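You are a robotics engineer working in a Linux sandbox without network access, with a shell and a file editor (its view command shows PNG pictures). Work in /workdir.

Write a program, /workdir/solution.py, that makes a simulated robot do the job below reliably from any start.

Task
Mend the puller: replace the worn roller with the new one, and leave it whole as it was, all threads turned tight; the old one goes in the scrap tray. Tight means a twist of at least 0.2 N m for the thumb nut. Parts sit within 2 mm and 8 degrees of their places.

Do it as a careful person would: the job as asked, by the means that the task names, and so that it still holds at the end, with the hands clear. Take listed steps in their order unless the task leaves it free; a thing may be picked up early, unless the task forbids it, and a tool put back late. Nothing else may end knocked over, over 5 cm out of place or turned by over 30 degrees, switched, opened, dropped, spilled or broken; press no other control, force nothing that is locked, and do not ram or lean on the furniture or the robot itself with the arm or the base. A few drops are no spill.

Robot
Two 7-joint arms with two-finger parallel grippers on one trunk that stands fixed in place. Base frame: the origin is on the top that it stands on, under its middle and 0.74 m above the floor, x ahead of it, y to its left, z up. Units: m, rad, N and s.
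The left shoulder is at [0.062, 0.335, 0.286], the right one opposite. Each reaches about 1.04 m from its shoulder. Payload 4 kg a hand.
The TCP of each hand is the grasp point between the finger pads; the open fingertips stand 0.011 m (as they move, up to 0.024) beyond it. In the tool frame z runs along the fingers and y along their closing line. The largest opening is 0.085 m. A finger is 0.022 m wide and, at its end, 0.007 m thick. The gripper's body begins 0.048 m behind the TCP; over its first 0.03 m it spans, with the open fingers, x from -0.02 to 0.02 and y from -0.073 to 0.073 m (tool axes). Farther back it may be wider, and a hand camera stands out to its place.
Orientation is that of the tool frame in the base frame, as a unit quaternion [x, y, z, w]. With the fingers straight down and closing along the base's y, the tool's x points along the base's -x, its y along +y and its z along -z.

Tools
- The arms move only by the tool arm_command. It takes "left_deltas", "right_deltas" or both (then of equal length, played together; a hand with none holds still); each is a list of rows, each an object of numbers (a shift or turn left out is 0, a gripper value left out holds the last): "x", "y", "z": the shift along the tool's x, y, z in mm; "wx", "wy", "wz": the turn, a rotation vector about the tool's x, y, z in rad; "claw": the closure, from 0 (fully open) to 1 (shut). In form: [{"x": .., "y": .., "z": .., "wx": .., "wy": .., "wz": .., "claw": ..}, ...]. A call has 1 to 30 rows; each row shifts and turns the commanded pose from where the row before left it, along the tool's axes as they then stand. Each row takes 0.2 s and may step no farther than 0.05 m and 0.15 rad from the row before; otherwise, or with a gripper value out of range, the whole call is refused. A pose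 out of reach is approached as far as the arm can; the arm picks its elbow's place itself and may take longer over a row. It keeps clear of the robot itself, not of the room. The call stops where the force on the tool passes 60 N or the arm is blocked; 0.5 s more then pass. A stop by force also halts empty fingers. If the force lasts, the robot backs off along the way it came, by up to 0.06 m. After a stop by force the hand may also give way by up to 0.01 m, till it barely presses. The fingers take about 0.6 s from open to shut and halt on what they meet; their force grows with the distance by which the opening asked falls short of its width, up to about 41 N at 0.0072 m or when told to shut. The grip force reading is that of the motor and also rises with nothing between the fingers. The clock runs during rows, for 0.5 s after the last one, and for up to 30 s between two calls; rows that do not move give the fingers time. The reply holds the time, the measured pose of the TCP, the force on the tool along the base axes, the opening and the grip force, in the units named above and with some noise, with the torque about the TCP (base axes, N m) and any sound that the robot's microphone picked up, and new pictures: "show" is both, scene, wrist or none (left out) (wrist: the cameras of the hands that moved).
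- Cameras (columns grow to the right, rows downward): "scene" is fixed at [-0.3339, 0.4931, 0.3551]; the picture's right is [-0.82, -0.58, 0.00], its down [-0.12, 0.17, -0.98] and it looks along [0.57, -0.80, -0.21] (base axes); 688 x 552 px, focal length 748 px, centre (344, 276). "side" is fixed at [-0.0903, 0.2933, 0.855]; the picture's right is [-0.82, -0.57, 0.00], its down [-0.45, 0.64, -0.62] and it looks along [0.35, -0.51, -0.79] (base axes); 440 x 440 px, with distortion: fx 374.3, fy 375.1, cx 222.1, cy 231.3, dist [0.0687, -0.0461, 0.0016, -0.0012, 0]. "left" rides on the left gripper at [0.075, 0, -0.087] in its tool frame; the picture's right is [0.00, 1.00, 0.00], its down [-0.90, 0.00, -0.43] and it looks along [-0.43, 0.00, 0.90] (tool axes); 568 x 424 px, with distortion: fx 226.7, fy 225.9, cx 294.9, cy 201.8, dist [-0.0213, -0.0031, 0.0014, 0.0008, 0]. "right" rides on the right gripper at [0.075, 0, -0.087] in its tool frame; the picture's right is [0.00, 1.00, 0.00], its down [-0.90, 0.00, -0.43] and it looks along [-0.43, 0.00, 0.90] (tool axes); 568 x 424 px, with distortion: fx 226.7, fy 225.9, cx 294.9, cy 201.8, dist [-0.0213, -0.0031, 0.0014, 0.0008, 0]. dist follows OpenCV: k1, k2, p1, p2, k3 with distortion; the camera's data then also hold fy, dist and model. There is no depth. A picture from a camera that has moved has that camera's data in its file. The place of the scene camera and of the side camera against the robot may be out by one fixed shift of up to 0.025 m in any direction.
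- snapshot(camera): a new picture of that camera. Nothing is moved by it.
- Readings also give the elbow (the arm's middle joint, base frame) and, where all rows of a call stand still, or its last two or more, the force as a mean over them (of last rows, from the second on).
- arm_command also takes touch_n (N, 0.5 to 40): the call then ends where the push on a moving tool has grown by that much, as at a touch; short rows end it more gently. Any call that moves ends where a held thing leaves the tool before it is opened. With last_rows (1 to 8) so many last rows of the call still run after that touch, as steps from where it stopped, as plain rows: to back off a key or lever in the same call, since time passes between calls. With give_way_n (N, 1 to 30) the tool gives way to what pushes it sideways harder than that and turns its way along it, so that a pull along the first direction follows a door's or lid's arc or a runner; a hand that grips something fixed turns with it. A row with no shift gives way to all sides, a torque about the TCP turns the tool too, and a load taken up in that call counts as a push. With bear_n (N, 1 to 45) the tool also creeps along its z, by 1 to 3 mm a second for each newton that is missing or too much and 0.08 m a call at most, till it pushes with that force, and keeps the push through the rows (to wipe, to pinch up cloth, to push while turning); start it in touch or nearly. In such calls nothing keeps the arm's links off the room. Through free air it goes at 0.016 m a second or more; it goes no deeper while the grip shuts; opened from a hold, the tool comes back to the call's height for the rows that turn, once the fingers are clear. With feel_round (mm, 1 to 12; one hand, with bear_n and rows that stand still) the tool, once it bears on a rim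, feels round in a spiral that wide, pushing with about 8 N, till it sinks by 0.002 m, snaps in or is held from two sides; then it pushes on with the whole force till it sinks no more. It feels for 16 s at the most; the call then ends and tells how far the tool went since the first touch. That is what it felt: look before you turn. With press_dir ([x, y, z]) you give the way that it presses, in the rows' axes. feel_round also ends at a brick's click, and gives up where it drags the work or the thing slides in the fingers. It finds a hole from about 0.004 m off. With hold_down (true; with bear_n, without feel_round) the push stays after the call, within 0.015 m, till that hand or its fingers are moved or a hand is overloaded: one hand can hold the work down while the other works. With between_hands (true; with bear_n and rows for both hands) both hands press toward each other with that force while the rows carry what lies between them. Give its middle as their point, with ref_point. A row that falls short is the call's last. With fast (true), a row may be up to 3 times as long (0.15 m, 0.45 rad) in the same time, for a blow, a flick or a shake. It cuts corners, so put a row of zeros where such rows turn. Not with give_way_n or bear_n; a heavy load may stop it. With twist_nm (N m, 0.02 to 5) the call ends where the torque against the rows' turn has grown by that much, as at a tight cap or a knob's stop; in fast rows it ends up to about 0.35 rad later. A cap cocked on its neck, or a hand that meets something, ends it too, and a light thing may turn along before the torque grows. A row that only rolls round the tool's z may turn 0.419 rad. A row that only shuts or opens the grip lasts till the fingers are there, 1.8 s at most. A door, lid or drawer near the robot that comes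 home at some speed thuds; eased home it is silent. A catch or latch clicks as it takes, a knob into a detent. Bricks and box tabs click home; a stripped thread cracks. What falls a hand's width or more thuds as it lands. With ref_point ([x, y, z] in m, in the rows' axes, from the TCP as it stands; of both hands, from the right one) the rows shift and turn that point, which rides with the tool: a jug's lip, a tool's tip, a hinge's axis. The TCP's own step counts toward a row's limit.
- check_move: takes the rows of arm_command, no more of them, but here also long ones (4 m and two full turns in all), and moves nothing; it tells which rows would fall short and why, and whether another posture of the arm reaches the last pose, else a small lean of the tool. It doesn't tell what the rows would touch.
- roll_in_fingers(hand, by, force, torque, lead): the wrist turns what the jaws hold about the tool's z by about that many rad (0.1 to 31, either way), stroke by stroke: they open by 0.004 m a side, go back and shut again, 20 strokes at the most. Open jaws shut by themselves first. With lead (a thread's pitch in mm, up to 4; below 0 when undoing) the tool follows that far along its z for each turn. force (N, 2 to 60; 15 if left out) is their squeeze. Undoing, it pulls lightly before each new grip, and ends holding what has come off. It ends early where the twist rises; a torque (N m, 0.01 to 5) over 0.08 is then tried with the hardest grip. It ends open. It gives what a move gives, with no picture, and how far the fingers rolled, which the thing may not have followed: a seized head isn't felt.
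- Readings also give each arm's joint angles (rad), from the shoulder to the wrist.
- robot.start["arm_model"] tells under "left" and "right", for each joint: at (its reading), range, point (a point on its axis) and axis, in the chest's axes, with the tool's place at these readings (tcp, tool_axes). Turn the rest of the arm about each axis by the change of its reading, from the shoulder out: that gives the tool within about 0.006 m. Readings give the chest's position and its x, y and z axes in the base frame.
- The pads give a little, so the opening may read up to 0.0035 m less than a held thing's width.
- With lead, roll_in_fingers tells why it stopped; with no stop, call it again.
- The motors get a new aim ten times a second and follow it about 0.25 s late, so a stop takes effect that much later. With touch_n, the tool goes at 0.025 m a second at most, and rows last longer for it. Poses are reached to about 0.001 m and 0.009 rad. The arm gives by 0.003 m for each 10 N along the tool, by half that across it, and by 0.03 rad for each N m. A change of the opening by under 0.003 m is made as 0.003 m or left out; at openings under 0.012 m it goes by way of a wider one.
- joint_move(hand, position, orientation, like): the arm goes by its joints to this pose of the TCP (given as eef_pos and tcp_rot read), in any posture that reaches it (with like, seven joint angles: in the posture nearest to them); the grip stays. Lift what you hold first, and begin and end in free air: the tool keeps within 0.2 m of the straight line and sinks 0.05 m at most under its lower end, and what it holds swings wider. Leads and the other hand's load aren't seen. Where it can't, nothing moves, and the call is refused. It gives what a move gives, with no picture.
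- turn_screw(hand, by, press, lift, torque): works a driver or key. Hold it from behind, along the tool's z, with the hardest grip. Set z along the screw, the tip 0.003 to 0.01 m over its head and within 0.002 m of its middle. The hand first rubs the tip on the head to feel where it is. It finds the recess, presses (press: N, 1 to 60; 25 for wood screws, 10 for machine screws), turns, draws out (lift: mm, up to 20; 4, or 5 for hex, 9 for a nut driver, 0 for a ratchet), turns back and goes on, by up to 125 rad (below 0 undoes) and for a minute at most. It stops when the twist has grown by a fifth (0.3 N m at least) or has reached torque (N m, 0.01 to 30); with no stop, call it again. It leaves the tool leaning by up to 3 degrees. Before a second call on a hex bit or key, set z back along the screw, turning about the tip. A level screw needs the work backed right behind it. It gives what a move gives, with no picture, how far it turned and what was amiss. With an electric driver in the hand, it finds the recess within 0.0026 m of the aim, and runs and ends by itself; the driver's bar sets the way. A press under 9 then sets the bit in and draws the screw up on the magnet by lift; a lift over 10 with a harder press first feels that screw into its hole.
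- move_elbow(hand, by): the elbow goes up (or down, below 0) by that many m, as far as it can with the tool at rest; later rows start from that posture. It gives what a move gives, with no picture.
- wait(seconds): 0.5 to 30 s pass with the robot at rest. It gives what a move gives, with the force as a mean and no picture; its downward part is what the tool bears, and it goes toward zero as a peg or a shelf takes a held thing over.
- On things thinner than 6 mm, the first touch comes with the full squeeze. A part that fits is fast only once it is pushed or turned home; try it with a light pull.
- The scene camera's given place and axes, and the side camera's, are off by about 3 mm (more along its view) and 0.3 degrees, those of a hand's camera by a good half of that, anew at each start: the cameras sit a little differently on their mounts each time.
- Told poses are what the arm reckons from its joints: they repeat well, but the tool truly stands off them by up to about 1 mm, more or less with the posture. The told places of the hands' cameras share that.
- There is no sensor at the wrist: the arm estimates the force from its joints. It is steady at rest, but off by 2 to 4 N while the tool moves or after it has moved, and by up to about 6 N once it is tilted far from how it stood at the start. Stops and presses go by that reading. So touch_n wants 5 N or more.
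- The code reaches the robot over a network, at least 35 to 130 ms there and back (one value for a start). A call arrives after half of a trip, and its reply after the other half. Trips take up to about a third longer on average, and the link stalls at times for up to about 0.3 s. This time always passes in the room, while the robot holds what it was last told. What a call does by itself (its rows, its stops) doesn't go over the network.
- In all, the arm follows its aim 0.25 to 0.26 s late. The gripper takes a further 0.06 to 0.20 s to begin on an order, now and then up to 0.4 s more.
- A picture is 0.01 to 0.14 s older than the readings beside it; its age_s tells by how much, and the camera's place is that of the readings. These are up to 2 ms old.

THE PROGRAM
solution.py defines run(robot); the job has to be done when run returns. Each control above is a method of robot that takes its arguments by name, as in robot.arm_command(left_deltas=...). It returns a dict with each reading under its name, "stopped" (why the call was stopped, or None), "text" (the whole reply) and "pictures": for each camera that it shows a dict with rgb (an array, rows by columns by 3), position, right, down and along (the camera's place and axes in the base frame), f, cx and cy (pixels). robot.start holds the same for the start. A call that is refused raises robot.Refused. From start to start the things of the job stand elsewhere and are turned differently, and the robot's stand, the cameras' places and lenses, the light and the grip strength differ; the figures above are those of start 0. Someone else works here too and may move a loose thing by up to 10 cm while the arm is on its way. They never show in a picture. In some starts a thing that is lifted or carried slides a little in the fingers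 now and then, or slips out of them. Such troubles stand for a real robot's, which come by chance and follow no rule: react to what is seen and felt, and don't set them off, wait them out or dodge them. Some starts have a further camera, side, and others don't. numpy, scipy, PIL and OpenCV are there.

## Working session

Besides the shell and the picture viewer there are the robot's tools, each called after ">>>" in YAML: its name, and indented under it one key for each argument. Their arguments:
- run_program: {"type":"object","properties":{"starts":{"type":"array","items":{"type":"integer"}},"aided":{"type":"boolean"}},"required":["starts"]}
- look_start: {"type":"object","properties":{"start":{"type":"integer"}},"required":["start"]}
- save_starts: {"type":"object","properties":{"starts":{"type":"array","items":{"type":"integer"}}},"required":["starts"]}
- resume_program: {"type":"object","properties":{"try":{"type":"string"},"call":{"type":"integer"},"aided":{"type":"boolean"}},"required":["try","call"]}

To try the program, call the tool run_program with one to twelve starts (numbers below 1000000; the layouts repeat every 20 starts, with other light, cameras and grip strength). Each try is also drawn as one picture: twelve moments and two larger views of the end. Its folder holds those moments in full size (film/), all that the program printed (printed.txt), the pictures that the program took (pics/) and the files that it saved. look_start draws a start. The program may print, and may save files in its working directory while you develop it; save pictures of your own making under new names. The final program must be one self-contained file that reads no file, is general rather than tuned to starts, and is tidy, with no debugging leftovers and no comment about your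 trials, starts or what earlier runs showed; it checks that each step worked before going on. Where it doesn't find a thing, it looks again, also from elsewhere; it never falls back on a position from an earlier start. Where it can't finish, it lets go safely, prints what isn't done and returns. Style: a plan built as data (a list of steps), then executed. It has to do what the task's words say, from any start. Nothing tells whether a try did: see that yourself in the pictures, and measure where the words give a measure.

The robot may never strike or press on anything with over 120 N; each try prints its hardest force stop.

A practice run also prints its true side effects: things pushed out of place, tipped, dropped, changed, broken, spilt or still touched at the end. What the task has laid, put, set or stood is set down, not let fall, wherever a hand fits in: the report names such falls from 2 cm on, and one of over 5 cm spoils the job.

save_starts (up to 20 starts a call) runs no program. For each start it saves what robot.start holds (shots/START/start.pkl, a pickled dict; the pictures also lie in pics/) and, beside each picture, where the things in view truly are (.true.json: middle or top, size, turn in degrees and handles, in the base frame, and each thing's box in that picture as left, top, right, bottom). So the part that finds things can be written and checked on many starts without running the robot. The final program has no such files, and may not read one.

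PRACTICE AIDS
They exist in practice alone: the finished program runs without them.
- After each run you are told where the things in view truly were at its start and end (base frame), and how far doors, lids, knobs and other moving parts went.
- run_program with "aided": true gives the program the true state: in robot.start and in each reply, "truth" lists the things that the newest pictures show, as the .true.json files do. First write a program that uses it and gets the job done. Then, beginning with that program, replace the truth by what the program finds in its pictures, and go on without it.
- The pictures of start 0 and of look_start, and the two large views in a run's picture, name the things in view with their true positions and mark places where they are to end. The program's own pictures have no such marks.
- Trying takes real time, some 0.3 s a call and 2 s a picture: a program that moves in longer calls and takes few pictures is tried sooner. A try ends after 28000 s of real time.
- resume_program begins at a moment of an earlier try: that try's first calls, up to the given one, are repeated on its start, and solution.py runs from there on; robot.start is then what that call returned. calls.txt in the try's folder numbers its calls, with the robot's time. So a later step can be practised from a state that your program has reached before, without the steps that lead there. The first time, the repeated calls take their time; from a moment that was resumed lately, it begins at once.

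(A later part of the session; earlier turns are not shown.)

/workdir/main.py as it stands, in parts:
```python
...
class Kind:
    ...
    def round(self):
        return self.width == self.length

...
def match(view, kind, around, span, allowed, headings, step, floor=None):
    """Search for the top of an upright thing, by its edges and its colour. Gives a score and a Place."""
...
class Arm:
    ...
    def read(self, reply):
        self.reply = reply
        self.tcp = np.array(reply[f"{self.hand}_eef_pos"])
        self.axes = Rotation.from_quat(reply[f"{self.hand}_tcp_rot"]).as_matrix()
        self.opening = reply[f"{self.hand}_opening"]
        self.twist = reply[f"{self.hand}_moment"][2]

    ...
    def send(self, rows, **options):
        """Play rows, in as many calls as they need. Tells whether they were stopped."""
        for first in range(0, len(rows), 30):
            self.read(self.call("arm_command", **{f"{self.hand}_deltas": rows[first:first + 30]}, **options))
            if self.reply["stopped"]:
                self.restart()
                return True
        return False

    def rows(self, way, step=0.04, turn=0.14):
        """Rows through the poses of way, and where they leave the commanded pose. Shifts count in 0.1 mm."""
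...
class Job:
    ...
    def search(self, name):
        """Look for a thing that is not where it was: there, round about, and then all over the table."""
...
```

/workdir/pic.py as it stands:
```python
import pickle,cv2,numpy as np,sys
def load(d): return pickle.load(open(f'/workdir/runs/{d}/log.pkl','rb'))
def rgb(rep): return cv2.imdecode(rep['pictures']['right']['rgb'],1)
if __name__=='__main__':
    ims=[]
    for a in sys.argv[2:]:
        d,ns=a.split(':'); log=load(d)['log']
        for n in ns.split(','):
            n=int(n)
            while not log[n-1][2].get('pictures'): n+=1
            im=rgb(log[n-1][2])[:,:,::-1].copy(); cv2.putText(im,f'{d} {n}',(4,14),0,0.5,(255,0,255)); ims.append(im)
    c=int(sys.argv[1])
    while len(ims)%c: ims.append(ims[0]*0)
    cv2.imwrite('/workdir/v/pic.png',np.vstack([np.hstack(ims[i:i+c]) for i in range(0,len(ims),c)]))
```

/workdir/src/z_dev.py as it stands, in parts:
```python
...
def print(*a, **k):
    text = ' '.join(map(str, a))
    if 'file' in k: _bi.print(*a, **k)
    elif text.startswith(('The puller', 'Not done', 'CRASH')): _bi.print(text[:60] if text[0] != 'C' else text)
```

```bash
cd /workdir && cat > summ.py <<'E'
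import sys,glob,re
for d in sorted(sum([glob.glob(f'/workdir/runs/{a}*') for a in sys.argv[1:]],[])):
    try: L=open(d+'/notes.txt').read().split('\n')
    except OSError: continue
    out=[]; step=None; ev=None
    for l in L:
        m=re.match(r'\[(\d+) t(\d+)\] +(.*)',l)
        if not m: continue
        n,t,x=int(m[1]),int(m[2]),m[3]
        if x.startswith('STEP'):
            if x!=step and ev: out.append(ev+[n,t]); ev=None
            step=x
        elif x.startswith('SLIP') or 'held thing left' in x and x.startswith('STOP'):
            ev=ev or [step[5:],n,t,[]]; ev[3].append('<'+re.sub(r'\s+',' ',x[x.index('['):x.index(']')+1]).replace('. ',' ')+'>')
        elif x.startswith('TROUBLE') and 'slip' not in x and 'held thing left' not in x:
            ev=ev or [step[5:],n,t,[]]; w=x[8:].replace('the ','').replace(step.split(' ',2)[-1],'').strip()[:26]
            if ev[3] and ev[3][-1].startswith(w): ev[3][-1]+='+'
            else: ev[3].append(w)
    if ev: out.append(ev+[n,t])
    print(d.split('/')[-1], open(d+'/printed.txt').read().strip().split('\n')[-1][:40])
    for s,n,t,w,n2,t2 in out: print(f'   {s} #{n}-{n2} {t2-t}s:',' | '.join(w)[:210])
E
python3 summ.py 019
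```

```text
019_start100 Not done: take_off left thumb nut; take_
   take_off right thumb nut #60-86 29s: <[233.1 -91 50.3]> | is not between fingers
   take_off left thumb nut #123-204 98s: <[211.6 113.2 127.2]> | there is no room for hand++++++++
019_start101 Not done: take_off left thumb nut; take_
   take_off right thumb nut #58-364 382s: <[227.7 -63.3 127 ]> | cannot be taken upright | <[ 268.9 -135.9 49 ]> | is not between fingers | <[ 284.5 -146.2 60.1]> | <[ 263.8 -139.6 60.6]> | <[215.3 -91.2 39.6]> | is not between fingers
   take_off left thumb nut #401-529 132s: <[318.1 113.4 127.6]> | there is no room for hand++++++++
019_start102 Not done: put_on left thumb nut; screw_t
   take_off left thumb nut #100-134 44s: <[278.3 143 61.9]>
   take_off left spacer #170-255 113s: <[332.5 52.5 62.9]> | <[315.3 142.4 107.1]>
   put_on new roller #324-498 231s: <[ 186.4 -105.2 140.3]> | arm fell short++ | something is in way of | does not stand where it wa
   put_on left thumb nut #634-816 198s: <[189.1 85.8 123 ]> | there is no room for hand++++++ | is nowhere to be seen | there is no room for hand
019_start103 Not done: scrap worn roller; put_on new 
   take_off left spacer #136-192 61s: <[187.8 179 128.3]> | <[187.8 178.3 38 ]> | is not between fingers
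   take_off bearing plate #228-253 28s: <[394.8 152.3 57.2]>
   scrap worn roller #269-847 615s: <[ 307.8 -169.5 73.5]> | is nowhere to be seen++++++++
019_start104 Not done: scrap worn roller; put_on new 
   take_off gear cover #112-136 27s: <[151.5 43.5 42.9]> | is not between fingers
   take_off left spacer #160-372 261s: <[252.7 15.1 127.6]> | <[263.1 -75.9 62.9]> | <[277.2 -86.9 87.1]> | is not between fingers | <[ 237.6 -103.4 66.4]>
   scrap worn roller #423-896 581s: <[239.5 89.3 131.9]> | <[275 -12.2 141.2]> | is nowhere to be seen+++++++
019_start105 The puller is mended and the worn roller
   take_off left thumb nut #97-232 197s: <[222.3 -31 128.9]> | <[188.2 161.7 60.7]> | is nowhere to be seen
   take_off gear cover #241-265 26s: <[187.5 24.8 123.5]>
   take_off large gear #315-396 79s: <[ 251.4 -144.1 48.2]> | is not between fingers | <[ 251.2 -145 49.3]> | is not between fingers | <[ 250.9 -145.3 48.9]> | is not between fingers | <[ 250.8 -145.7 60.2]>
   put_on bearing plate #464-499 48s: <[343.1 79.7 128.4]>
   put_on left spacer #546-581 40s: <[368 142.8 124.4]>
   put_on left thumb nut #636-704 139s: <[289.7 84.2 113.4]> | arm fell short | has slid in fingers | <[290.3 85.5 123 ]>
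   put_on right thumb nut #768-896 164s: <[289.8 -35.4 118.9]> | <[289.8 -35.8 139.3]> | is not between fingers
019_start106 The puller is mended and the worn roller
   take_off gear cover #108-141 44s: <[239.9 75.4 124.5]> | <[239.7 75.4 125.3]>
   take_off bearing plate #203-227 27s: <[ 97.7 143.3 57.8]>
   scrap worn roller #237-259 32s: <[239.6 90 104.8]>
   put_on new roller #269-534 577s: <[ 280.2 -145.6 130.2]> | is nowhere to be seen++ | arm fell short+++ | has slid in fingers
   put_on large gear #568-628 73s: is not between fingers | <[240.1 90.4 100.3]>
   put_on left spacer #657-737 101s: <[287.3 -64.1 124.3]> | <[116 89.6 59.9]>
   put_on gear cover #766-804 45s: <[239.8 75.4 128.8]>
   put_on left thumb nut #818-839 23s: <[240.2 135.4 118 ]> | is not between fingers
   put_on right thumb nut #925-943 20s: has slid in fingers
019_start107 Not done: take_off right thumb nut; unsc
   take_off right thumb nut #58-766 912s: <[279.2 -62.6 128.8]> | <[325.2 25 128.8]> | is nowhere to be seen+++++++
   withdraw #766-766 0s: there is no free way for h
019_start108 Not done: scrap worn roller; put_on new 
   take_off right thumb nut #59-151 114s: <[269.2 -91.3 61.3]> | <[300.2 -76.6 137.1]> | there is no room for hand+
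   take_off left thumb nut #187-269 109s: <[232.7 134.2 62.2]>
   take_off gear cover #278-302 26s: <[197 -10.1 124.4]>
   take_off right spacer #312-362 57s: <[376.5 133.7 62.1]> | <[377.2 134.6 37.4]> | is not between fingers
   scrap worn roller #432-952 613s: <[ 327.2 -178.1 73 ]> | is nowhere to be seen++++++++
019_start109 Not done: scrap worn roller; put_on new 
   take_off right thumb nut #60-63 3s: <[269.1 -91.1 32.6]>
   take_off left thumb nut #99-128 36s: <[233 134.4 61.9]>
   take_off right spacer #151-177 26s: <[ 322.9 -108.8 62.2]>
   take_off small gear #199-227 29s: <[341.7 -99.8 126.9]>
   scrap worn roller #266-628 417s: <[333.2 -69 141.6]> | there is no room for hand | <[264.4 110.5 131.1]> | is nowhere to be seen | there is no room for hand | is nowhere to be seen++++
019_start110 Not done: put_on new roller; put_on bear
   take_off right thumb nut #59-88 31s: <[376.2 -37.1 61.8]>
   take_off left thumb nut #123-200 79s: <[279.2 48.9 128.2]> | <[269.4 -37.5 127.9]> | <[269.4 -37.6 61.6]>
   scrap worn roller #291-313 31s: <[290.6 89.4 131.3]>
   put_on new roller #324-729 505s: <[433.4 26.3 120.3]> | <[141.6 71.9 129 ]> | is nowhere to be seen+++++++
019_start111 Not done: take_off left thumb nut; take_
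   take_off left thumb nut #99-227 140s: <[211.7 166.1 128.2]> | there is no room for hand++++++++
```

```bash
cd /workdir && cat > nt.sh <<'E'
#!/bin/bash
# nt.sh run from to
awk -F'[][ ]' -v a=$2 -v b=$3 '$2>=a && $2<=b' /workdir/runs/$1/notes.txt | grep -v "roll \|   match\|   fit" | sed 's/array(//g; s/  */ /g' | cut -c1-${4:-170}
E
chmod +x nt.sh; ./nt.sh 019_start103 269 300; echo; ./nt.sh 019_start104 423 480 | head -40
```

```text
[269 t493] SLIP worn roller [ 307.8 -169.5 73.5] op 0.0
[269 t493] TROUBLE slip
[271 t496] STEP scrap worn roller
[272 t496] best [ 307.8 -169.5 220. ] [-90. 0.] of 914
[274 t498] sightings worn roller [[ 297.8, -167.5, 20.5])]
[275 t498] best [ 297.8 -167.5 84. ] [-90. 0.] of 714
[278 t501] sightings worn roller [[ 297.8, -162.5, 20.5])]
[279 t501] best [ 297.8 -162.5 84. ] [-150. 0.] of 226
[281 t504] posture 0.29 [ 297.6 -163.8 40. ] [15.6 90. ] [('worn roller', [0.297, -0.171, 0.019], -89.0, 0), ('scrap tray', [0.295, -0.17, 0.014], -177.0, 0)]
[282 t504] best [ 307.8 -339.5 240. ] [-90. 0.] of 678
[285 t510] sightings worn roller [[ 299.8, -182.5, 20.5])]
[286 t510] best [ 299.8 -182.5 84. ] [-90. 0.] of 691
[289 t515] sightings worn roller [[ 297.8, -157.5, 20.5])]
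[290 t515] best [ 297.8 -157.5 84. ] [-150. 0.] of 234
[292 t518] posture 0.20 [ 297.8 -159. 40. ] [123.4 90. ] [('worn roller', [0.297, -0.171, 0.019], -89.0, 0), ('scrap tray', [0.295, -0.17, 0.014], -177.0, 0)]
[293 t518] best [307.8 0.5 240. ] [-90. 0.] of 951
[296 t524] sightings worn roller []
[297 t524] best [ 207.8 -169.5 200. ] [-90. 0.] of 795
[300 t528] sightings worn roller [[ 294.8, -165.5, 20.5])]

[423 t690] SLIP worn roller [239.5 89.3 131.9] op 0.0
[423 t690] TROUBLE slip
[425 t691] STEP scrap worn roller
[435 t709] hold worn roller [-0.1 0. 10.1] lean 0 op 0.036 grip 41.7
[437 t712] best [ 333.9 -181.4 44.1] [-45. 0.] of 167
[439 t715] SLIP worn roller [275. -12.2 141.2] op 0.0
[439 t715] TROUBLE slip
[440 t716] STEP scrap worn roller
[441 t716] best [275. -12.2 220. ] [-90. 0.] of 950
[444 t719] sightings worn roller []
[445 t719] best [ 275. -182.2 240. ] [-90. 0.] of 885
[448 t723] sightings worn roller []
[449 t723] best [275. 157.8 240. ] [-90. 0.] of 868
[451 t728] sightings worn roller [[268. , 203.8, 16.5])]
[452 t728] best [268. 203.8 80. ] [-135. 0.] of 509
[455 t733] sightings worn roller [[271. , 206.8, 16.5])]
[456 t733] best [271. 206.8 80. ] [-225. 0.] of 263
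[462 t742] posture 0.46 [267.3 205.2 36. ] [101.1 90. ] [('worn roller', [0.268, 0.206, 0.018], 11.0, 90)]
[464 t744] best [268.8 205.5 30.4] [-168.9 -10. ] of 2
[471 t756] hold worn roller [ 0.4 -15. 12.3] lean -10 op 0.03 grip 42.0
[473 t757] best [ 87.8 108.2 29.8] [-45. -10.] of 638
[477 t767] push [ 87.8 108.2 28.8] off [0.3 0.1 1.3] F [1.6, 1.1, 1.5]
[480 t769] best [ 89. 107. 220.] [-90. 0.] of 759
```

```bash
cd /workdir && ./nt.sh 019_start104 480 520 | head -14; ./nt.sh 019_start109 266 330 | grep -v " best" | head -24; python3 pic.py 3 019_start103:278,281 019_start104:483,486 019_start108:441 019_start109:290
```

```text
[480 t769] best [ 89. 107. 220.] [-90. 0.] of 759
[483 t773] sightings worn roller [[ 90. , 104. , 16.5])]
[484 t773] best [ 90. 104. 80.] [-90. 0.] of 738
[486 t776] sightings worn roller [[ 90. , 108. , 16.5])]
[487 t776] best [ 90. 108. 80.] [-150. 0.] of 432
[489 t779] posture 0.52 [ 90.7 106.3 36. ] [44.9 90. ] [('worn roller', [0.09, 0.106, 0.018], 135.0, 90)]
[491 t781] best [ 95. 110.6 26.8] [-135.1 -35. ] of 30
[495 t787] hold worn roller [12.4 0. 1.5] lean 45 op 0.0353 grip 41.0
[497 t788] best [ 94.1 110.9 24.9] [-45. 45.] of 400
[501 t798] push [ 94.1 110.9 23.9] off [-0.4 0.1 1.4] F [-1.9, -0.6, 3.3]
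[504 t800] best [ 89. 116. 220.] [-90. 0.] of 786
[507 t805] sightings worn roller [[ 91. , 116. , 16.5])]
[508 t805] best [ 91. 116. 80.] [-90. 0.] of 772
[510 t808] sightings worn roller [[ 91. , 122. , 16.5])]
[266 t477] SLIP worn roller [333.2 -69. 141.6] op 0.0
[266 t477] TROUBLE slip
[267 t478] STEP scrap worn roller
[271 t481] sightings worn roller [[314.2, 52. , 30.5])]
[275 t484] sightings worn roller [[316.2, 49. , 30.5])]
[278 t488] posture 0.62 [315.1 50.8 50. ] [155.5 90. ] []
[283 t497] STOP stopped in row 15 (right hand): the force on the tool changed by as much as was asked; the commanded pose now lies on the row's line, as far along as [315
[283 t497] push [315.1 50.8 69.9] off [0.4 0.4 4. ] F [-1.1, 0.1, 1.6]
[285 t501] push [334.6 97.4 70.9] off [-0.6 0.2 -0.1] F [-0.4, 0.2, 0.5]
[285 t501] TROUBLE there is no room for the hand
[287 t503] STEP scrap worn roller
[290 t505] sightings worn roller [[325. , 70.6, 30.5])]
[294 t508] sightings worn roller [[325. , 70.6, 30.5])]
[297 t511] posture 0.68 [324.5 71.8 50. ] [-23.9 90. ] []
[303 t522] hold worn roller [-15.7 -0. 9.3] lean 10 op 0.0348 grip 42.8
[307 t528] SLIP worn roller [264.4 110.5 131.1] op 0.0
[307 t528] TROUBLE slip
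[309 t529] STEP scrap worn roller
[313 t532] sightings worn roller [[469.4, 140.5, 16.5])]
[317 t536] sightings worn roller []
[321 t542] sightings worn roller []
[324 t545] sightings worn roller [[463.4, 142.5, 16.5])]
[328 t550] sightings worn roller []
```

View /workdir/v/pic.png

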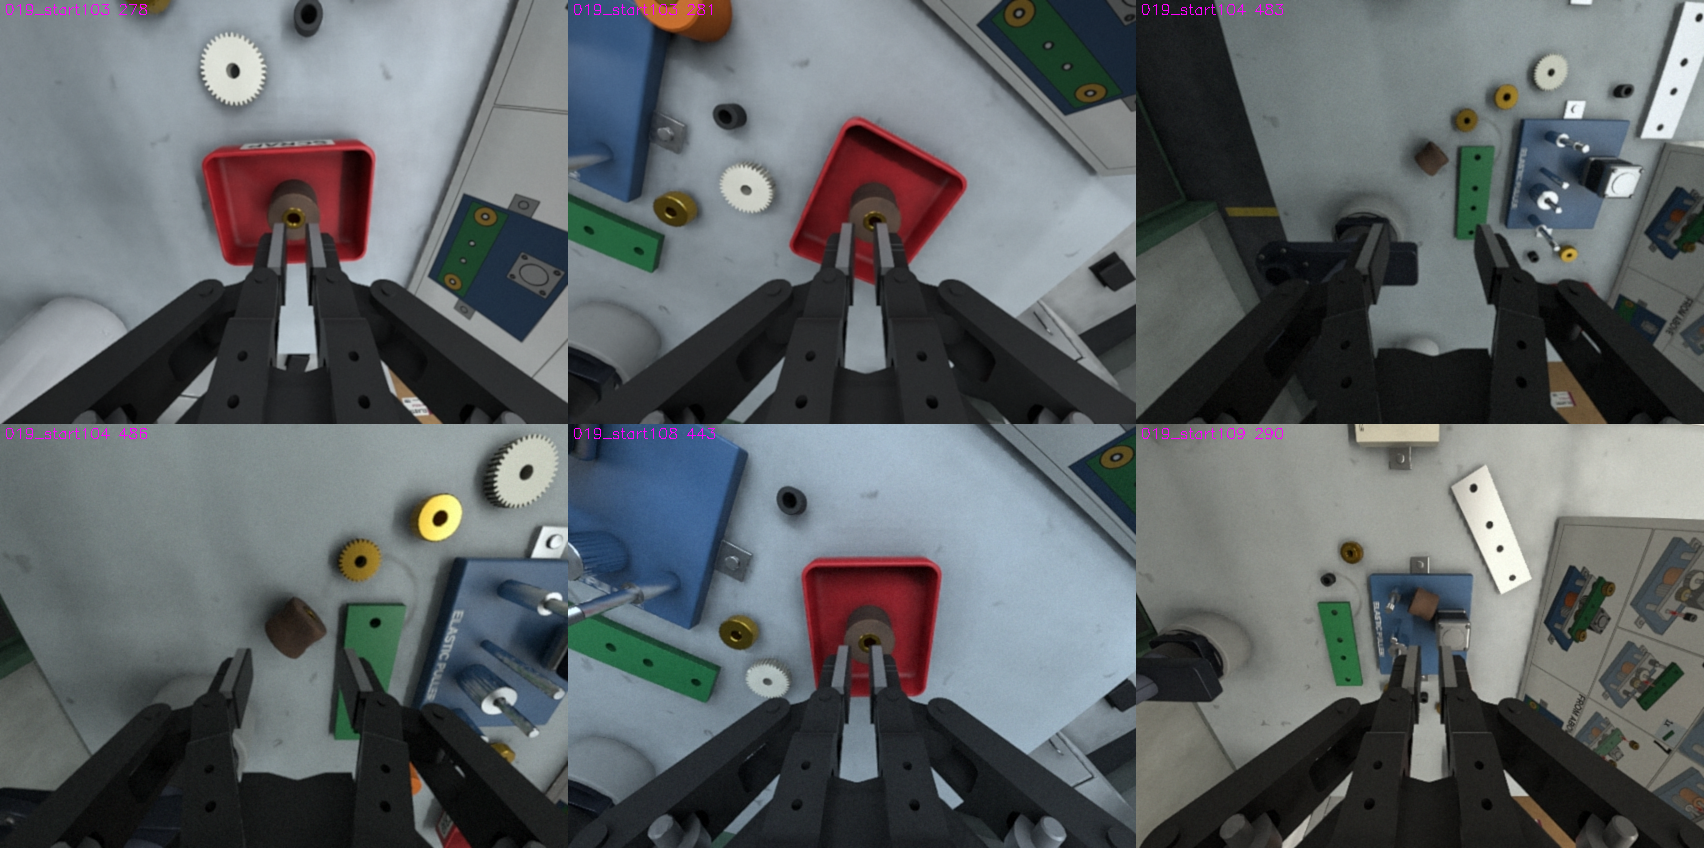

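```bash
cd /workdir && ./nt.sh 019_start104 510 560 | grep "posture" | head -3; echo; ./nt.sh 019_start107 95 175 | grep -v " best" | head -16; echo; ./nt.sh 019_start102 324 498 | grep -v " best\|sightings" | cut -c1-150| head -30; echo;  ./nt.sh 019_start106 269 534 | grep -v " best\|sightings" | cut -c1-150| head -40
```

```text
[513 t811] posture 0.35 [ 91.3 121.3 36. ] [15. 90.] []

[95 t202] sightings right thumb nut [[308.2, 4. , 85.2])]
[99 t205] sightings right thumb nut [[309.2, 3. , 85.2]), [319.2, -21. , 24.2])]
[102 t209] posture 0.42 [308.1 2.9 101. ] [93.3 90. ] [('knurled wheel', [0.29, 0.008, 0.029], -90.0, 0), ('small gear', [0.29, 0.008, 0.058], -90.0, 0), ('thumb nut', [0
[106 t214] sightings right thumb nut []
[109 t218] sightings right thumb nut []
[113 t223] sightings right thumb nut [[304.2, 12. , 85.2]), [340.2, -22. , 24.2])]
[117 t227] sightings right thumb nut []
[121 t232] sightings right thumb nut []
[125 t238] sightings right thumb nut [[ 346. , -287. , 10.2])]
[129 t243] sightings right thumb nut [[ 349. , -285. , 10.2])]
[132 t246] posture 0.35 [ 350.5 -284.9 26. ] [323.5 90. ] [('roller', [0.347, -0.275, 0.015], -17.0, 0)]
[136 t252] sightings right thumb nut [[326. , 4. , 24.2])]
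[140 t258] sightings right thumb nut []
[144 t263] sightings right thumb nut []
[147 t267] sightings right thumb nut []
[150 t270] sightings right thumb nut [[ 337. , -292. , 10.2])]

[324 t575] SLIP new roller [ 186.4 -105.2 140.3] op 0.0
[324 t575] TROUBLE slip
[325 t576] STEP put_on new roller
[334 t584] posture 0.67 [ 186.1 -106.1 30. ] [0. 0.] [('roller', [0.186, -0.107, 0.015], 43.0, 0)]
[339 t589] locate new roller True [ 186.1 -106.2 30. ] truth [ 186. -107. 15.] yaw 43.0 tilt 0
[342 t593] hold new roller [0.1 0. 4.7] lean 0 op 0.0348 grip 37.9
[348 t601] TROUBLE the arm fell short
[349 t602] STEP put_on new roller
[352 t604] TROUBLE the arm fell short
[353 t606] STEP put_on new roller
[356 t608] TROUBLE the arm fell short
[357 t610] STEP put_on new roller
[364 t618] STOP stopped in row 8 (right hand): the force on the tool changed by as much as was asked; the commanded pose now lies on the row's line, a
[364 t618] push [161.1 142.9 33.7] off [ 0.4 0.4 14.7] F [-0.3, -0.2, 3.9]
[364 t618] TROUBLE something is in the way of the new roller
[365 t621] STEP put_on new roller
[373 t632] STOP stopped in row 10 (right hand): the force on the tool changed by as much as was asked; the commanded pose now lies on the row's line, 
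[373 t632] push [314. 178.9 33.7] off [-0. 1.1 12.7] F [0.4, -2.6, 2.2]
[376 t635] locate new roller False [314. 179. 30.] truth [314. 166. 18.] yaw 0.0 tilt 90
[376 t635] TROUBLE the new roller does not stand where it was put
[378 t637] STEP put_on new roller
[388 t646] posture 0.71 [313.6 166.3 36. ] [91. 90.] [('roller', [0.314, 0.166, 0.018], 0.0, 90)]
[394 t654] hold new roller [ -0.2 -15. 12.2] lean 0 op 0.03 grip 38.0
[402 t668] push [ 34.9 152.1 28.9] off [-0.2 0.4 1.1] F [1.0, -2.6, 6.6]
[418 t689] posture 0.72 [ 34.5 152.8 36. ] [45.4 90. ] [('roller', [0.035, 0.152, 0.017], 135.0, 90)]
[423 t695] hold new roller [15.3 -0. 13.3] lean 0 op 0.0348 grip 37.9
[431 t710] push [ 35.2 151.8 29.9] off [ 0.3 -0.2 1.4] F [-0.8, -0.4, 4.3]
[447 t730] posture 0.71 [ 35.6 151.5 36. ] [135.6 90. ] [('roller', [0.036, 0.152, 0.017], -135.0, 90)]
[456 t747] hold new roller [13.1 0. 1.8] lean 45 op 0.0348 grip 37.9
[461 t756] push [ 40.6 155.4 23.6] off [-0.4 -0.2 1. ] F [-0.3, -0.7, 5.1]

[269 t511] STOP stopped in row 3 (right hand): the held thing left the tool; the commanded pose is now the measured one [ 280.2 -145.6 130.2]
[269 t511] TROUBLE stopped in row 3 (right hand): the held thing left the tool; the commanded pose is now the measured one
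[271 t513] STEP put_on new roller
[280 t521] posture 0.38 [ 280.1 -140.8 36. ] [162. 90.] [('roller', [0.282, -0.145, 0.015], -17.0, 0)]
[320 t565] TROUBLE the new roller is nowhere to be seen
[321 t566] STEP put_on new roller
[331 t575] posture 0.28 [ 282.2 -138. 36. ] [17.4 90. ] [('roller', [0.282, -0.145, 0.015], -17.0, 0)]
[371 t625] TROUBLE the new roller is nowhere to be seen
[372 t626] STEP put_on new roller
[382 t637] posture 0.30 [ 280.1 -140.2 36. ] [157.5 90. ] [('roller', [0.282, -0.145, 0.015], -17.0, 0)]
[422 t690] TROUBLE the new roller is nowhere to be seen
[423 t691] STEP put_on new roller
[433 t700] posture 0.82 [ 281.4 -144.6 30. ] [0. 0.] [('roller', [0.282, -0.145, 0.015], -17.0, 0)]
[438 t706] locate new roller True [ 281.5 -144.4 30. ] truth [ 282. -145. 15.] yaw -17.0 tilt 0
[441 t710] hold new roller [-0.4 0. 5. ] lean 0 op 0.0347 grip 38.1
[451 t725] STOP stopped in row 14 (right hand): the force on the tool changed by as much as was asked; the commanded pose now lies on the row's line, 
[451 t725] push [240. 90.6 48. ] off [-0.1 0.3 6.7] F [-0.9, -3.6, 2.2]
[452 t742] TEXT the right tool went since the first touch: [0.0001, -0.0004, 0.0]
[452 t742] feel [240. 90.5 54.6]
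[453 t744] STOP stopped in row 2 (right hand): the force on the tool changed by as much as was asked; the commanded pose now lies on the row's line, a
[453 t744] push [240. 90.6 48. ] off [ 0.1 -0.1 6.6] F [-1.2, -1.4, 1.8]
[454 t760] TEXT the right tool went since the first touch: [0.0002, -0.0002, 0.0]
[454 t760] feel [240.1 90.3 54.7]
[455 t762] STOP stopped in row 2 (right hand): the force on the tool changed by as much as was asked; the commanded pose now lies on the row's line, a
[455 t762] push [240. 90.6 48. ] off [-0.2 -0.2 6.6] F [-2.0, -0.6, -0.1]
[456 t779] TEXT the right tool went since the first touch: [-0.0001, -0.0004, 0.0]
[456 t779] feel [239.7 90. 54.7]
[457 t780] STOP stopped in row 2 (right hand): the force on the tool changed by as much as was asked; the commanded pose now lies on the row's line, a
[457 t780] push [240. 90.6 48. ] off [ 0.3 -0.2 6.6] F [-2.4, -1.1, 0.9]
[458 t797] TEXT the right tool went since the first touch: [0.0, -0.0003, 0.0001]
[458 t797] feel [240.2 90.3 54.7]
[459 t800] TROUBLE the arm fell short
[460 t800] STEP put_on new roller
[466 t809] STOP stopped in row 14 (right hand): the force on the tool changed by as much as was asked; the commanded pose now lies on the row's line, 
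[466 t809] push [240. 90.6 48. ] off [-0.2 0.4 6.7] F [-1.1, -1.3, 2.5]
[467 t826] TEXT the right tool went since the first touch: [0.0004, 0.0002, -0.0002]
[467 t826] feel [240.2 91.2 54.4]
[468 t828] STOP stopped in row 2 (right hand): the force on the tool changed by as much as was asked; the commanded pose now lies on the row's line, a
[468 t828] push [240. 90.6 48. ] off [0. 0.2 6.6] F [-3.1, -0.3, 1.2]
[469 t845] TEXT the right tool went since the first touch: [-0.0001, -0.0003, -0.0001]
```

```bash
cd /workdir && awk -F'[][ ]' '$2>=342 && $2<=358' runs/019_start102/notes.txt | cut -c1-200; awk -F'[][ ]' '$2>=441 && $2<=451 || $2>=459 && $2<=466 ||  $2>=473 && $2<=534' runs/019_start106/notes.txt | grep -v "STOP\|TEXT\|feel\|match" | cut -c1-160; cat > tr.py <<'E'
import sys; from pic import *
np.set_printoptions(suppress=True,precision=1,linewidth=200)
d,a,b,name=sys.argv[1],int(sys.argv[2]),int(sys.argv[3]),sys.argv[4]
log=load(d)['log']
for i in range(a-1,b):
    n,k,r=log[i]
    if n=='check_move': continue
    p=np.array(r['right_eef_pos'])*1000
    ts=[t for t in r.get('truth') or [] if t['name']==name]
    ts=sorted(ts,key=lambda t:np.linalg.norm(np.array(t['centre'])*1000-p))[:1]
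    print(i+1,r['t'],p,'op',r['right_opening'],'F',r['right_force'],[(np.array(t['centre'])*1000-p,t['yaw'],t['tilt']) for t in ts],'PIC' if r.get('pictures') else '', 'STOP' if r['stopped'] else '')
E
python3 tr.py 019_start102 342 358 roller; python3 tr.py 019_start106 441 452 roller
```

```text
[342 t593]   hold new roller [0.1 0.  4.7] lean 0 op 0.0348 grip 37.9
[347 t600]    fit 0.35 [-1.   0.1 -0.   0.  -0. ]
[348 t601] TROUBLE the arm fell short
[349 t602] STEP put_on new roller
[351 t603]    fit 0.36 [-0.1  1.3 -0.   0.   0. ]
[352 t604] TROUBLE the arm fell short
[353 t606] STEP put_on new roller
[355 t607]    fit 0.33 [-1.9  0.3  0.   0.   0. ]
[356 t608] TROUBLE the arm fell short
[357 t610] STEP put_on new roller
[441 t710]   hold new roller [-0.4  0.   5. ] lean 0 op 0.0347 grip 38.1
[448 t719]    fit 0.27 [ 0.1 -0.8  0.   0.  -0. ]
[451 t725]   push [240.   90.6  48. ] off [-0.1  0.3  6.7] F [-0.9, -3.6, 2.2]
[459 t800] TROUBLE the arm fell short
[460 t800] STEP put_on new roller
[463 t803]    fit 0.28 [ 0.2 -1.   0.  -0.   0. ]
[466 t809]   push [240.   90.6  48. ] off [-0.2  0.4  6.7] F [-1.1, -1.3, 2.5]
[474 t884] TROUBLE the arm fell short
[475 t885] STEP put_on new roller
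[477 t886]    fit 0.27 [ 0.1 -0.9  0.  -0.   0. ]
[480 t893]   push [240.   90.6  48. ] off [-0.1  0.   6.5] F [-2.0, -1.0, 2.2]
[482 t911]   push [240.   90.6  48. ] off [-0.4  0.3  6.4] F [-1.7, -1.9, 1.4]
[484 t930]   push [240.   90.6  48. ] off [-0.4  0.   6.3] F [-2.5, -1.5, 1.2]
[486 t948]   push [240.   90.6  48. ] off [-0.4  0.   6.3] F [-1.1, -1.9, 1.3]
[488 t967] TROUBLE the arm fell short
[489 t968] STEP put_on new roller
[491 t970]    fit 0.33 [ 1.3 -0.9  0.  -0.  -0. ]
[494 t976]   push [240.   90.6  48. ] off [0.  0.6 6.4] F [-2.3, -2.7, 2.3]
[496 t994]   push [240.   90.6  48. ] off [0.3 0.1 6.3] F [-3.4, -0.3, 1.8]
[498 t1013]   push [240.   90.6  48. ] off [0.5 0.1 6.4] F [-4.1, -0.2, 2.3]
[500 t1031]   push [240.   90.6  48. ] off [0.6 0.3 6.1] F [-3.1, -2.5, 1.3]
[502 t1051] TROUBLE the arm fell short
[503 t1052] STEP put_on new roller
[505 t1053]    fit 0.45 [ 2.5 -0.3 -0.  -0.  -0. ]
[507 t1055]   best [ 278.  -108.6   35. ] [-90.   0.] of 965
[510 t1061]   push [ 278.  -108.6   34. ] off [-0.2 -0.3  6. ] F [-1.6, -1.7, 1.9]
[513 t1064]    fit 0.92 [ 277.8 -109.6    0. ]
[513 t1064]   locate new roller True [ 277.8 -109.6   30. ] truth [ 278. -110.   15.] yaw -15.0 tilt 0
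[513 t1064] TROUBLE the new roller has slid in the fingers
[515 t1066] STEP put_on new roller
[517 t1067]   best [ 277.8 -109.6   34.7] [-90.   0.] of 179
[519 t1069]    fit 0.86 [ 277.6 -109.6    0. ]
[519 t1069]   locate new roller True [ 277.6 -109.6   30. ] truth [ 278. -110.   15.] yaw -15.0 tilt 0
[522 t1073]   hold new roller [-0.1  0.   4.9] lean 0 op 0.0347 grip 37.7
[529 t1080]    fit 0.65 [ 0. -0.  0.  0.  0.]
[532 t1086]   push [240.   90.3  47.9] off [0.2 0.5 1. ] F [-1.7, -1.7, 2.1]
[534 t1088] STEP put_on bearing plate
342 593.1 [ 185.6 -106.3   34.7] op 0.0348 F [-1.6, -2.4, 3.3] [(array([  0.4,  -0.7, -19.7]), 44.0, 0)]  
343 594.0 [ 186.2 -106.3   51. ] op 0.0348 F [-1.9, -2.9, 3.2] [(array([ -0.2,   0.3, -36. ]), 46.0, 0)]  
344 596.0 [ 185.5 -106.3  139.7] op 0.0348 F [-0.4, -0.4, 1.5] [(array([ -0.5,   0.3, -35.7]), 46.0, 0)]  
345 598.1 [188.9  39.4 139.4] op 0.0348 F [-1.9, -1.7, -0.1] [(array([  0.1, -15.4, -29.4]), 22.0, 67)]  
346 598.9 [189.3  39.3 115.4] op 0.0348 F [-0.6, -1.7, 2.3] [(array([  0.7, -15.3, -29.4]), 22.0, 67)]  
347 599.6 [189.4  39.2 115.4] op 0.0348 F [-0.8, -1.7, 2.1] [(array([  0.6, -15.2, -29.4]), 21.0, 67)] PIC 
348 600.6 [189.4  39.4 115.3] op 0.0348 F [-1.5, -4.8, 14.5] [(array([  0.6, -15.4, -29.3]), 21.0, 67)]  
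349 601.8 [189.3  39.8 135.2] op 0.0348 F [0.9, -2.3, 1.1] [(array([  0.7, -15.8, -29.2]), 22.0, 67)]  
350 602.6 [189.5  39.  114.3] op 0.0348 F [1.0, -5.8, 14.5] [(array([  0.5, -15. , -28.3]), 22.0, 67)]  
351 603.3 [189.5  39.  114.3] op 0.0348 F [1.1, -5.4, 14.2] [(array([  0.5, -15. , -28.3]), 22.0, 67)] PIC 
352 604.3 [189.6  39.  114.2] op 0.0348 F [-0.6, -8.0, 23.9] [(array([  0.4, -15. , -28.2]), 22.0, 67)]  
353 605.7 [189.9  40.1 131. ] op 0.0348 F [-0.9, -1.4, 1.0] [(array([  0.1, -15.1, -29. ]), 22.0, 66)]  
354 606.4 [189.7  41.5 114.6] op 0.0348 F [-3.4, -5.8, 22.7] [(array([  0.3, -15.5, -28.6]), 22.0, 66)]  
355 607.2 [189.8  41.4 114.6] op 0.0348 F [-3.3, -6.0, 22.9] [(array([  0.2, -15.4, -28.6]), 22.0, 66)] PIC 
356 608.4 [190.   41.1 127.9] op 0.0348 F [0.3, -0.4, -1.2] [(array([  0. , -15.1, -27.9]), 22.0, 66)]  
357 609.5 [190.3  41.3 140.4] op 0.0348 F [-1.4, -0.7, 0.8] [(array([ -0.3, -15.3, -28.4]), 22.0, 66)]  
358 610.3 [189.5  40.1 114.9] op 0.0348 F [-0.7, -0.7, 2.2] [(array([ -0.5, -15.1, -27.9]), 22.0, 66)]  
441 710.0 [ 281.4 -144.    35. ] op 0.0347 F [-2.0, -2.5, 1.4] [(array([ -0.4,  -1. , -20. ]), -17.0, 0)]  
442 711.1 [ 281.9 -144.6   50.5] op 0.0347 F [-1.1, -0.4, -0.3] [(array([  0.1,  -1.4, -19.5]), -17.0, 0)]  
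443 712.4 [ 281.3 -144.7  130. ] op 0.0347 F [-1.3, -1.3, -1.1] [(array([ -0.3,  -1.3, -23. ]), -16.0, 0)]  
444 714.9 [275.8  73.6 129.9] op 0.0347 F [-1.4, -1.6, 0.2] [(array([  0.2,  -0.6, -25.9]), -15.0, 0)]  
445 716.5 [275.   75.4 130.7] op 0.0347 F [-2.1, -1.9, 0.1] [(array([  0. ,  -0.4, -25.7]), -15.0, 0)]  
446 717.3 [239.4  90.8 130.3] op 0.0347 F [-2.3, -2.0, -0.1] [(array([ -0.4,  -0.8, -25.3]), -15.0, 0)]  
447 718.1 [239.5  90.2 115.6] op 0.0347 F [-2.5, -0.7, 0.1] [(array([ -0.5,  -1.2, -25.6]), -15.0, 0)]  
448 718.9 [239.8  90.5 115.5] op 0.0347 F [-2.0, -0.2, 0.3] [(array([  0.2,  -1.5, -25.5]), -15.0, 0)] PIC 
449 720.0 [239.9  90.7 111.2] op 0.0347 F [-2.4, -1.3, 0.1] [(array([  0.1,  -0.7, -25.2]), -15.0, 0)]  
450 721.6 [239.9  90.7 102.5] op 0.0347 F [-1.8, -1.0, 0.9] [(array([  0.1,  -0.7, -25.5]), -15.0, 0)]  
451 725.2 [239.9  90.9  54.7] op 0.0347 F [-0.9, -3.6, 2.2] [(array([  0.1,  -0.9, -25.7]), -15.0, 0)]  STOP
452 742.4 [240.   90.5  54.6] op 0.0347 F [-2.3, 1.2, 6.0] [(array([  0. ,  -0.5, -25.6]), -16.0, 0)]  
```

```bash
cd /workdir && python3 tr.py 019_start106 457 463 roller; python3 - <<'E'
from pic import *
from scipy.spatial.transform import Rotation as R
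np.set_printoptions(suppress=True,precision=3,linewidth=200)
log=load('019_start106')['log']
for i in range(456,461):
    n,k,r=log[i]; rows=k['right_deltas']; print(i+1,len(rows),rows[0],{a:b for a,b in k.items() if a!='right_deltas'},r['right_tcp_rot'],r['text'].split('\n')[-1][:100])
E
python3 - <<'E'
import glob,re,collections,numpy as np
S=collections.defaultdict(list)
for d in glob.glob('/workdir/runs/01[4-9]*/notes.txt'):
    step=None
    for l in open(d):
        if 'STEP' in l: step=l.split('STEP')[1].strip()
        m=re.search(r'fit (\S+) \[([^\]]*)\]',l)
        if m and len(m[2].split())==5 and step.startswith('put_on'):
            S[step.replace('left ','').replace('right ','')].append((float(m[1]),*map(float,m[2].split()),d.split('/')[-2][-3:]))
for k,v in S.items():
    v.sort(); a=np.array([x[:6] for x in v]); print(k,len(v),'share',a[:8,0],'med',np.median(a[:,0]),'x sd',a[:,1].std().round(2),'max',np.sort(abs(a[:,1]))[-4:])
E
```

```text
457 780.1 [240.3  90.4  54.6] op 0.0347 F [-2.4, -1.1, 0.9] [(array([ -0.3,  -0.4, -25.6]), -15.0, 0)]  STOP
458 797.3 [240.2  90.3  54.7] op 0.0347 F [-3.4, 0.6, 7.1] [(array([ -0.2,  -0.3, -25.7]), -16.0, 0)]  
459 799.7 [241.5  87.5 133. ] op 0.0347 F [-2.3, -1.8, 0.0] [(array([  0.5,  -0.5, -26. ]), -15.0, 0)]  
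460 800.5 [240.8  87.7 140.1] op 0.0347 F [-1.1, -1.7, -0.6] [(array([  0.2,  -0.7, -26.1]), -15.0, 0)]  
461 801.5 [239.5  91.2 140.3] op 0.0347 F [-0.9, -1.9, 0.1] [(array([ -0.5,  -1.2, -25.3]), -15.0, 2)]  
462 802.3 [239.1  90.1 115. ] op 0.0347 F [-2.1, -2.5, 0.5] [(array([ -0.1,  -1.1, -25. ]), -15.0, 2)]  
463 803.1 [239.3  90.5 115.3] op 0.0347 F [-2.1, -2.4, 0.3] [(array([ -0.3,  -1.5, -25.3]), -15.0, 2)] PIC 
457 2 {'x': 0.2, 'y': 0.1, 'z': 3.4, 'wx': 0.006, 'wy': -0.014, 'wz': -0.007} {'touch_n': 10} [0.706, 0.708, 0.008, -0.007] stopped in row 2 (right hand): the force on the tool changed by as much as was asked; the commanded 
458 3 {'x': 0.0} {'bear_n': 12, 'feel_round': 2} [0.711, 0.703, 0.011, -0.01] chest axes: [[1.0, 0.0, 0.0001], [0.0, 1.0, 0.0], [-0.0001, 0.0, 1.0]]
459 9 {'x': 0.3, 'y': 0.0, 'z': -9.1, 'wx': 0.001, 'wy': -0.0, 'wz': 0.0} {} [0.708, 0.706, 0.011, -0.009] chest axes: [[1.0, 0.0, 0.0], [0.0, 1.0, 0.0], [0.0, 0.0, 1.0]]
460 1 {'x': 0.2, 'y': 0.0, 'z': -7.0, 'wx': 0.003, 'wy': -0.0, 'wz': 0.0} {} [0.708, 0.706, 0.007, -0.009] chest axes: [[1.0, 0.0, 0.0], [0.0, 1.0, 0.0], [0.0, 0.0, 1.0]]
461 1 {'x': 3.1, 'y': -1.5, 'z': 0.1, 'wx': -0.0, 'wy': -0.028, 'wz': -0.003} {} [0.705, 0.709, -0.003, 0.001] chest axes: [[1.0, 0.0, 0.0], [0.0, 1.0, 0.0], [0.0, 0.0, 1.0]]
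put_on new roller 32 share [0.25 0.27 0.27 0.28 0.31 0.33 0.33 0.35] med 0.5700000000000001 x sd 0.82 max [1.3 1.8 1.9 2.5]
put_on bearing plate 99 share [0.5  0.51 0.51 0.52 0.53 0.54 0.7  0.74] med 0.86 x sd 0.29 max [0.8 0.8 0.8 0.8]
put_on large gear 16 share [0.14 0.33 0.35 0.37 0.37 0.37 0.39 0.4 ] med 0.405 x sd 0.37 max [0.7 0.8 0.9 1. ]
put_on small gear 14 share [0.48 0.49 0.53 0.54 0.55 0.55 0.55 0.56] med 0.555 x sd 0.31 max [0.4 0.4 0.5 0.6]
put_on spacer 28 share [0.59 0.64 0.64 0.68 0.69 0.69 0.7  0.72] med 0.755 x sd 0.31 max [0.7 0.7 0.8 0.8]
put_on gear cover 50 share [0.78 0.78 0.79 0.8  0.8  0.8  0.81 0.82] med 0.89 x sd 0.23 max [0.4 0.4 0.5 0.6]
put_on thumb nut 36 share [0.32 0.33 0.33 0.47 0.48 0.49 0.52 0.54] med 0.7 x sd 0.67 max [0.7 0.7 2.3 2.4]
```

```bash
cd /workdir && cat > slides.py <<'E'
import sys,glob,re; from pic import *
from scipy.spatial.transform import Rotation as R
np.set_printoptions(suppress=True,precision=1,linewidth=200)
tot=0
for d in sorted(sum([glob.glob(f'/workdir/runs/{a}*') for a in sys.argv[1:]],[])):
    try: log=load(d.split('/')[-1])['log']; notes=open(d+'/notes.txt').read()
    except Exception as e: continue
    ev=[]; holds=re.findall(r'\[(\d+) t\d+\] +hold ([a-z ]+?) \[',notes)
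    for n,name in holds:
        n=int(n); key={'new roller':'roller'}.get(name,name.replace('left ','').replace('right ','')); rel0=None; t0=log[n-1][2]['t']; last=None
        for i in range(n-1,len(log)):
            nm,k,r=log[i]
            if nm!='arm_command' or 'refused' in r: continue
            if i>=n and any('claw' in row for row in k.get('right_deltas',[])): break
            p=np.array(r['right_eef_pos']); A=R.from_quat(r['right_tcp_rot']).as_matrix()
            left='held thing left' in (r['stopped'] or '') or r['right_opening']<0.008
            ts=sorted([t for t in r.get('truth') or [] if t['name']==key],key=lambda t:np.linalg.norm(np.array(t['centre'])-p))
            if left: ev.append(f"{name} OUT at {r['t']-t0:.1f}s"); break
            if not ts or np.linalg.norm(ts[0]['centre']-p)>0.05: continue
            rel=(np.array(ts[0]['centre'])-p)@A*1000
            if rel0 is None: rel0=rel
            if np.linalg.norm(rel-rel0)>2.5: ev.append(f"{name} slid {rel-rel0} tilt {ts[0]['tilt']} at {r['t']-t0:.1f}s"); rel0=rel
    tot+=len(holds); print(d.split('/')[-1],len(holds),'; '.join(ev))
print(tot)
E
python3 slides.py 014 015 016 017 018 019 | cut -c1-330
```

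```text
014_start40 20 
014_start41 30 
014_start46 22 bearing plate OUT at 4.0s; gear cover OUT at 2.3s; left thumb nut slid [-0.6  0.1 11.5] tilt 0 at 1.0s; left thumb nut OUT at 1.7s
014_start48 19 
014_start50 19 
014_start51 24 
014_start53 20 
014_start55 23 right thumb nut OUT at 2.3s
014_start56 1 right thumb nut slid [ 0.2  0.3 19.2] tilt 0 at 1.0s
014_start57 18 
014_start58 20 right thumb nut OUT at 2.5s
014_start59 18 
015_start57 11 bearing plate slid [-0.4 -0.3 -2.6] tilt 0 at 123.5s
016_start60 5 left spacer OUT at 6.3s
016_start61 3 gear cover slid [0.3 0.1 3.9] tilt 0 at 4.0s; gear cover OUT at 4.6s
016_start65 10 
016_start68 10 
016_start77 9 
016_start78 10 
017_start61 19 gear cover slid [0.3 0.1 3.9] tilt 0 at 4.0s; gear cover OUT at 4.6s
018_start60 12 left spacer OUT at 6.3s
019_start100 3 
019_start101 14 
019_start102 26 new roller slid [ 1.  -0.6 16.3] tilt 0 at 0.9s; new roller slid [-15.8   0.   -6.6] tilt 67 at 5.0s; new roller slid [-1.1  0.2 -2.7] tilt 72 at 29.4s
019_start103 12 
019_start104 21 left spacer OUT at 5.0s
019_start105 34 
019_start106 32 gear cover OUT at 1.3s; worn roller OUT at 1.6s; new roller OUT at 2.3s; new roller slid [-0.3  0.1  3. ] tilt 0 at 2.4s; new roller slid [0.7 0.6 2.9] tilt 0 at 4.9s; right thumb nut slid [-0.  -0.9  4.3] tilt 0 at 1.0s
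019_start107 2 
019_start108 17 
019_start109 13 
019_start110 16 right thumb nut slid [-0.5  0.1  3.1] tilt 0 at 4.4s; left thumb nut OUT at 3.3s
019_start111 2 
515
```

```bash
cd /workdir && cat > zoom.py <<'E'
import sys; from pic import *
ims=[]
for a in sys.argv[2:]:
    d,ns=a.split(':'); log=load(d)['log']
    for n in map(int,ns.split(',')):
        while not log[n-1][2].get('pictures'): n+=1
        im=rgb(log[n-1][2])[100:280,205:385,::-1]; im=cv2.resize(im,None,fx=1.7,fy=1.7,interpolation=cv2.INTER_CUBIC); cv2.putText(im,f'{d[-8:]} {n}',(4,14),0,0.5,(255,0,255)); ims.append(im)
c=int(sys.argv[1])
while len(ims)%c: ims.append(ims[0]*0)
cv2.imwrite('/workdir/v/pic.png',np.vstack([np.hstack(ims[i:i+c]) for i in range(0,len(ims),c)]))
E
python3 zoom.py 4 019_start104:455,462,489,510 019_start109:275,278,317,328; ls runs/019_start109; ./nt.sh 019_start109 312 328 | grep best
```

```text
calls.txt
film
film.png
log.pkl
notes.txt
pics
printed.txt
solution.py
[314 t532] best [469.4 140.5 150. ] [-135. 0.] of 27
[318 t536] best [264.4 -59.5 240. ] [-90. 0.] of 951
[322 t542] best [264.4 280.5 240. ] [-150. 0.] of 400
[325 t545] best [164.4 110.5 200. ] [-90. 0.] of 855
```

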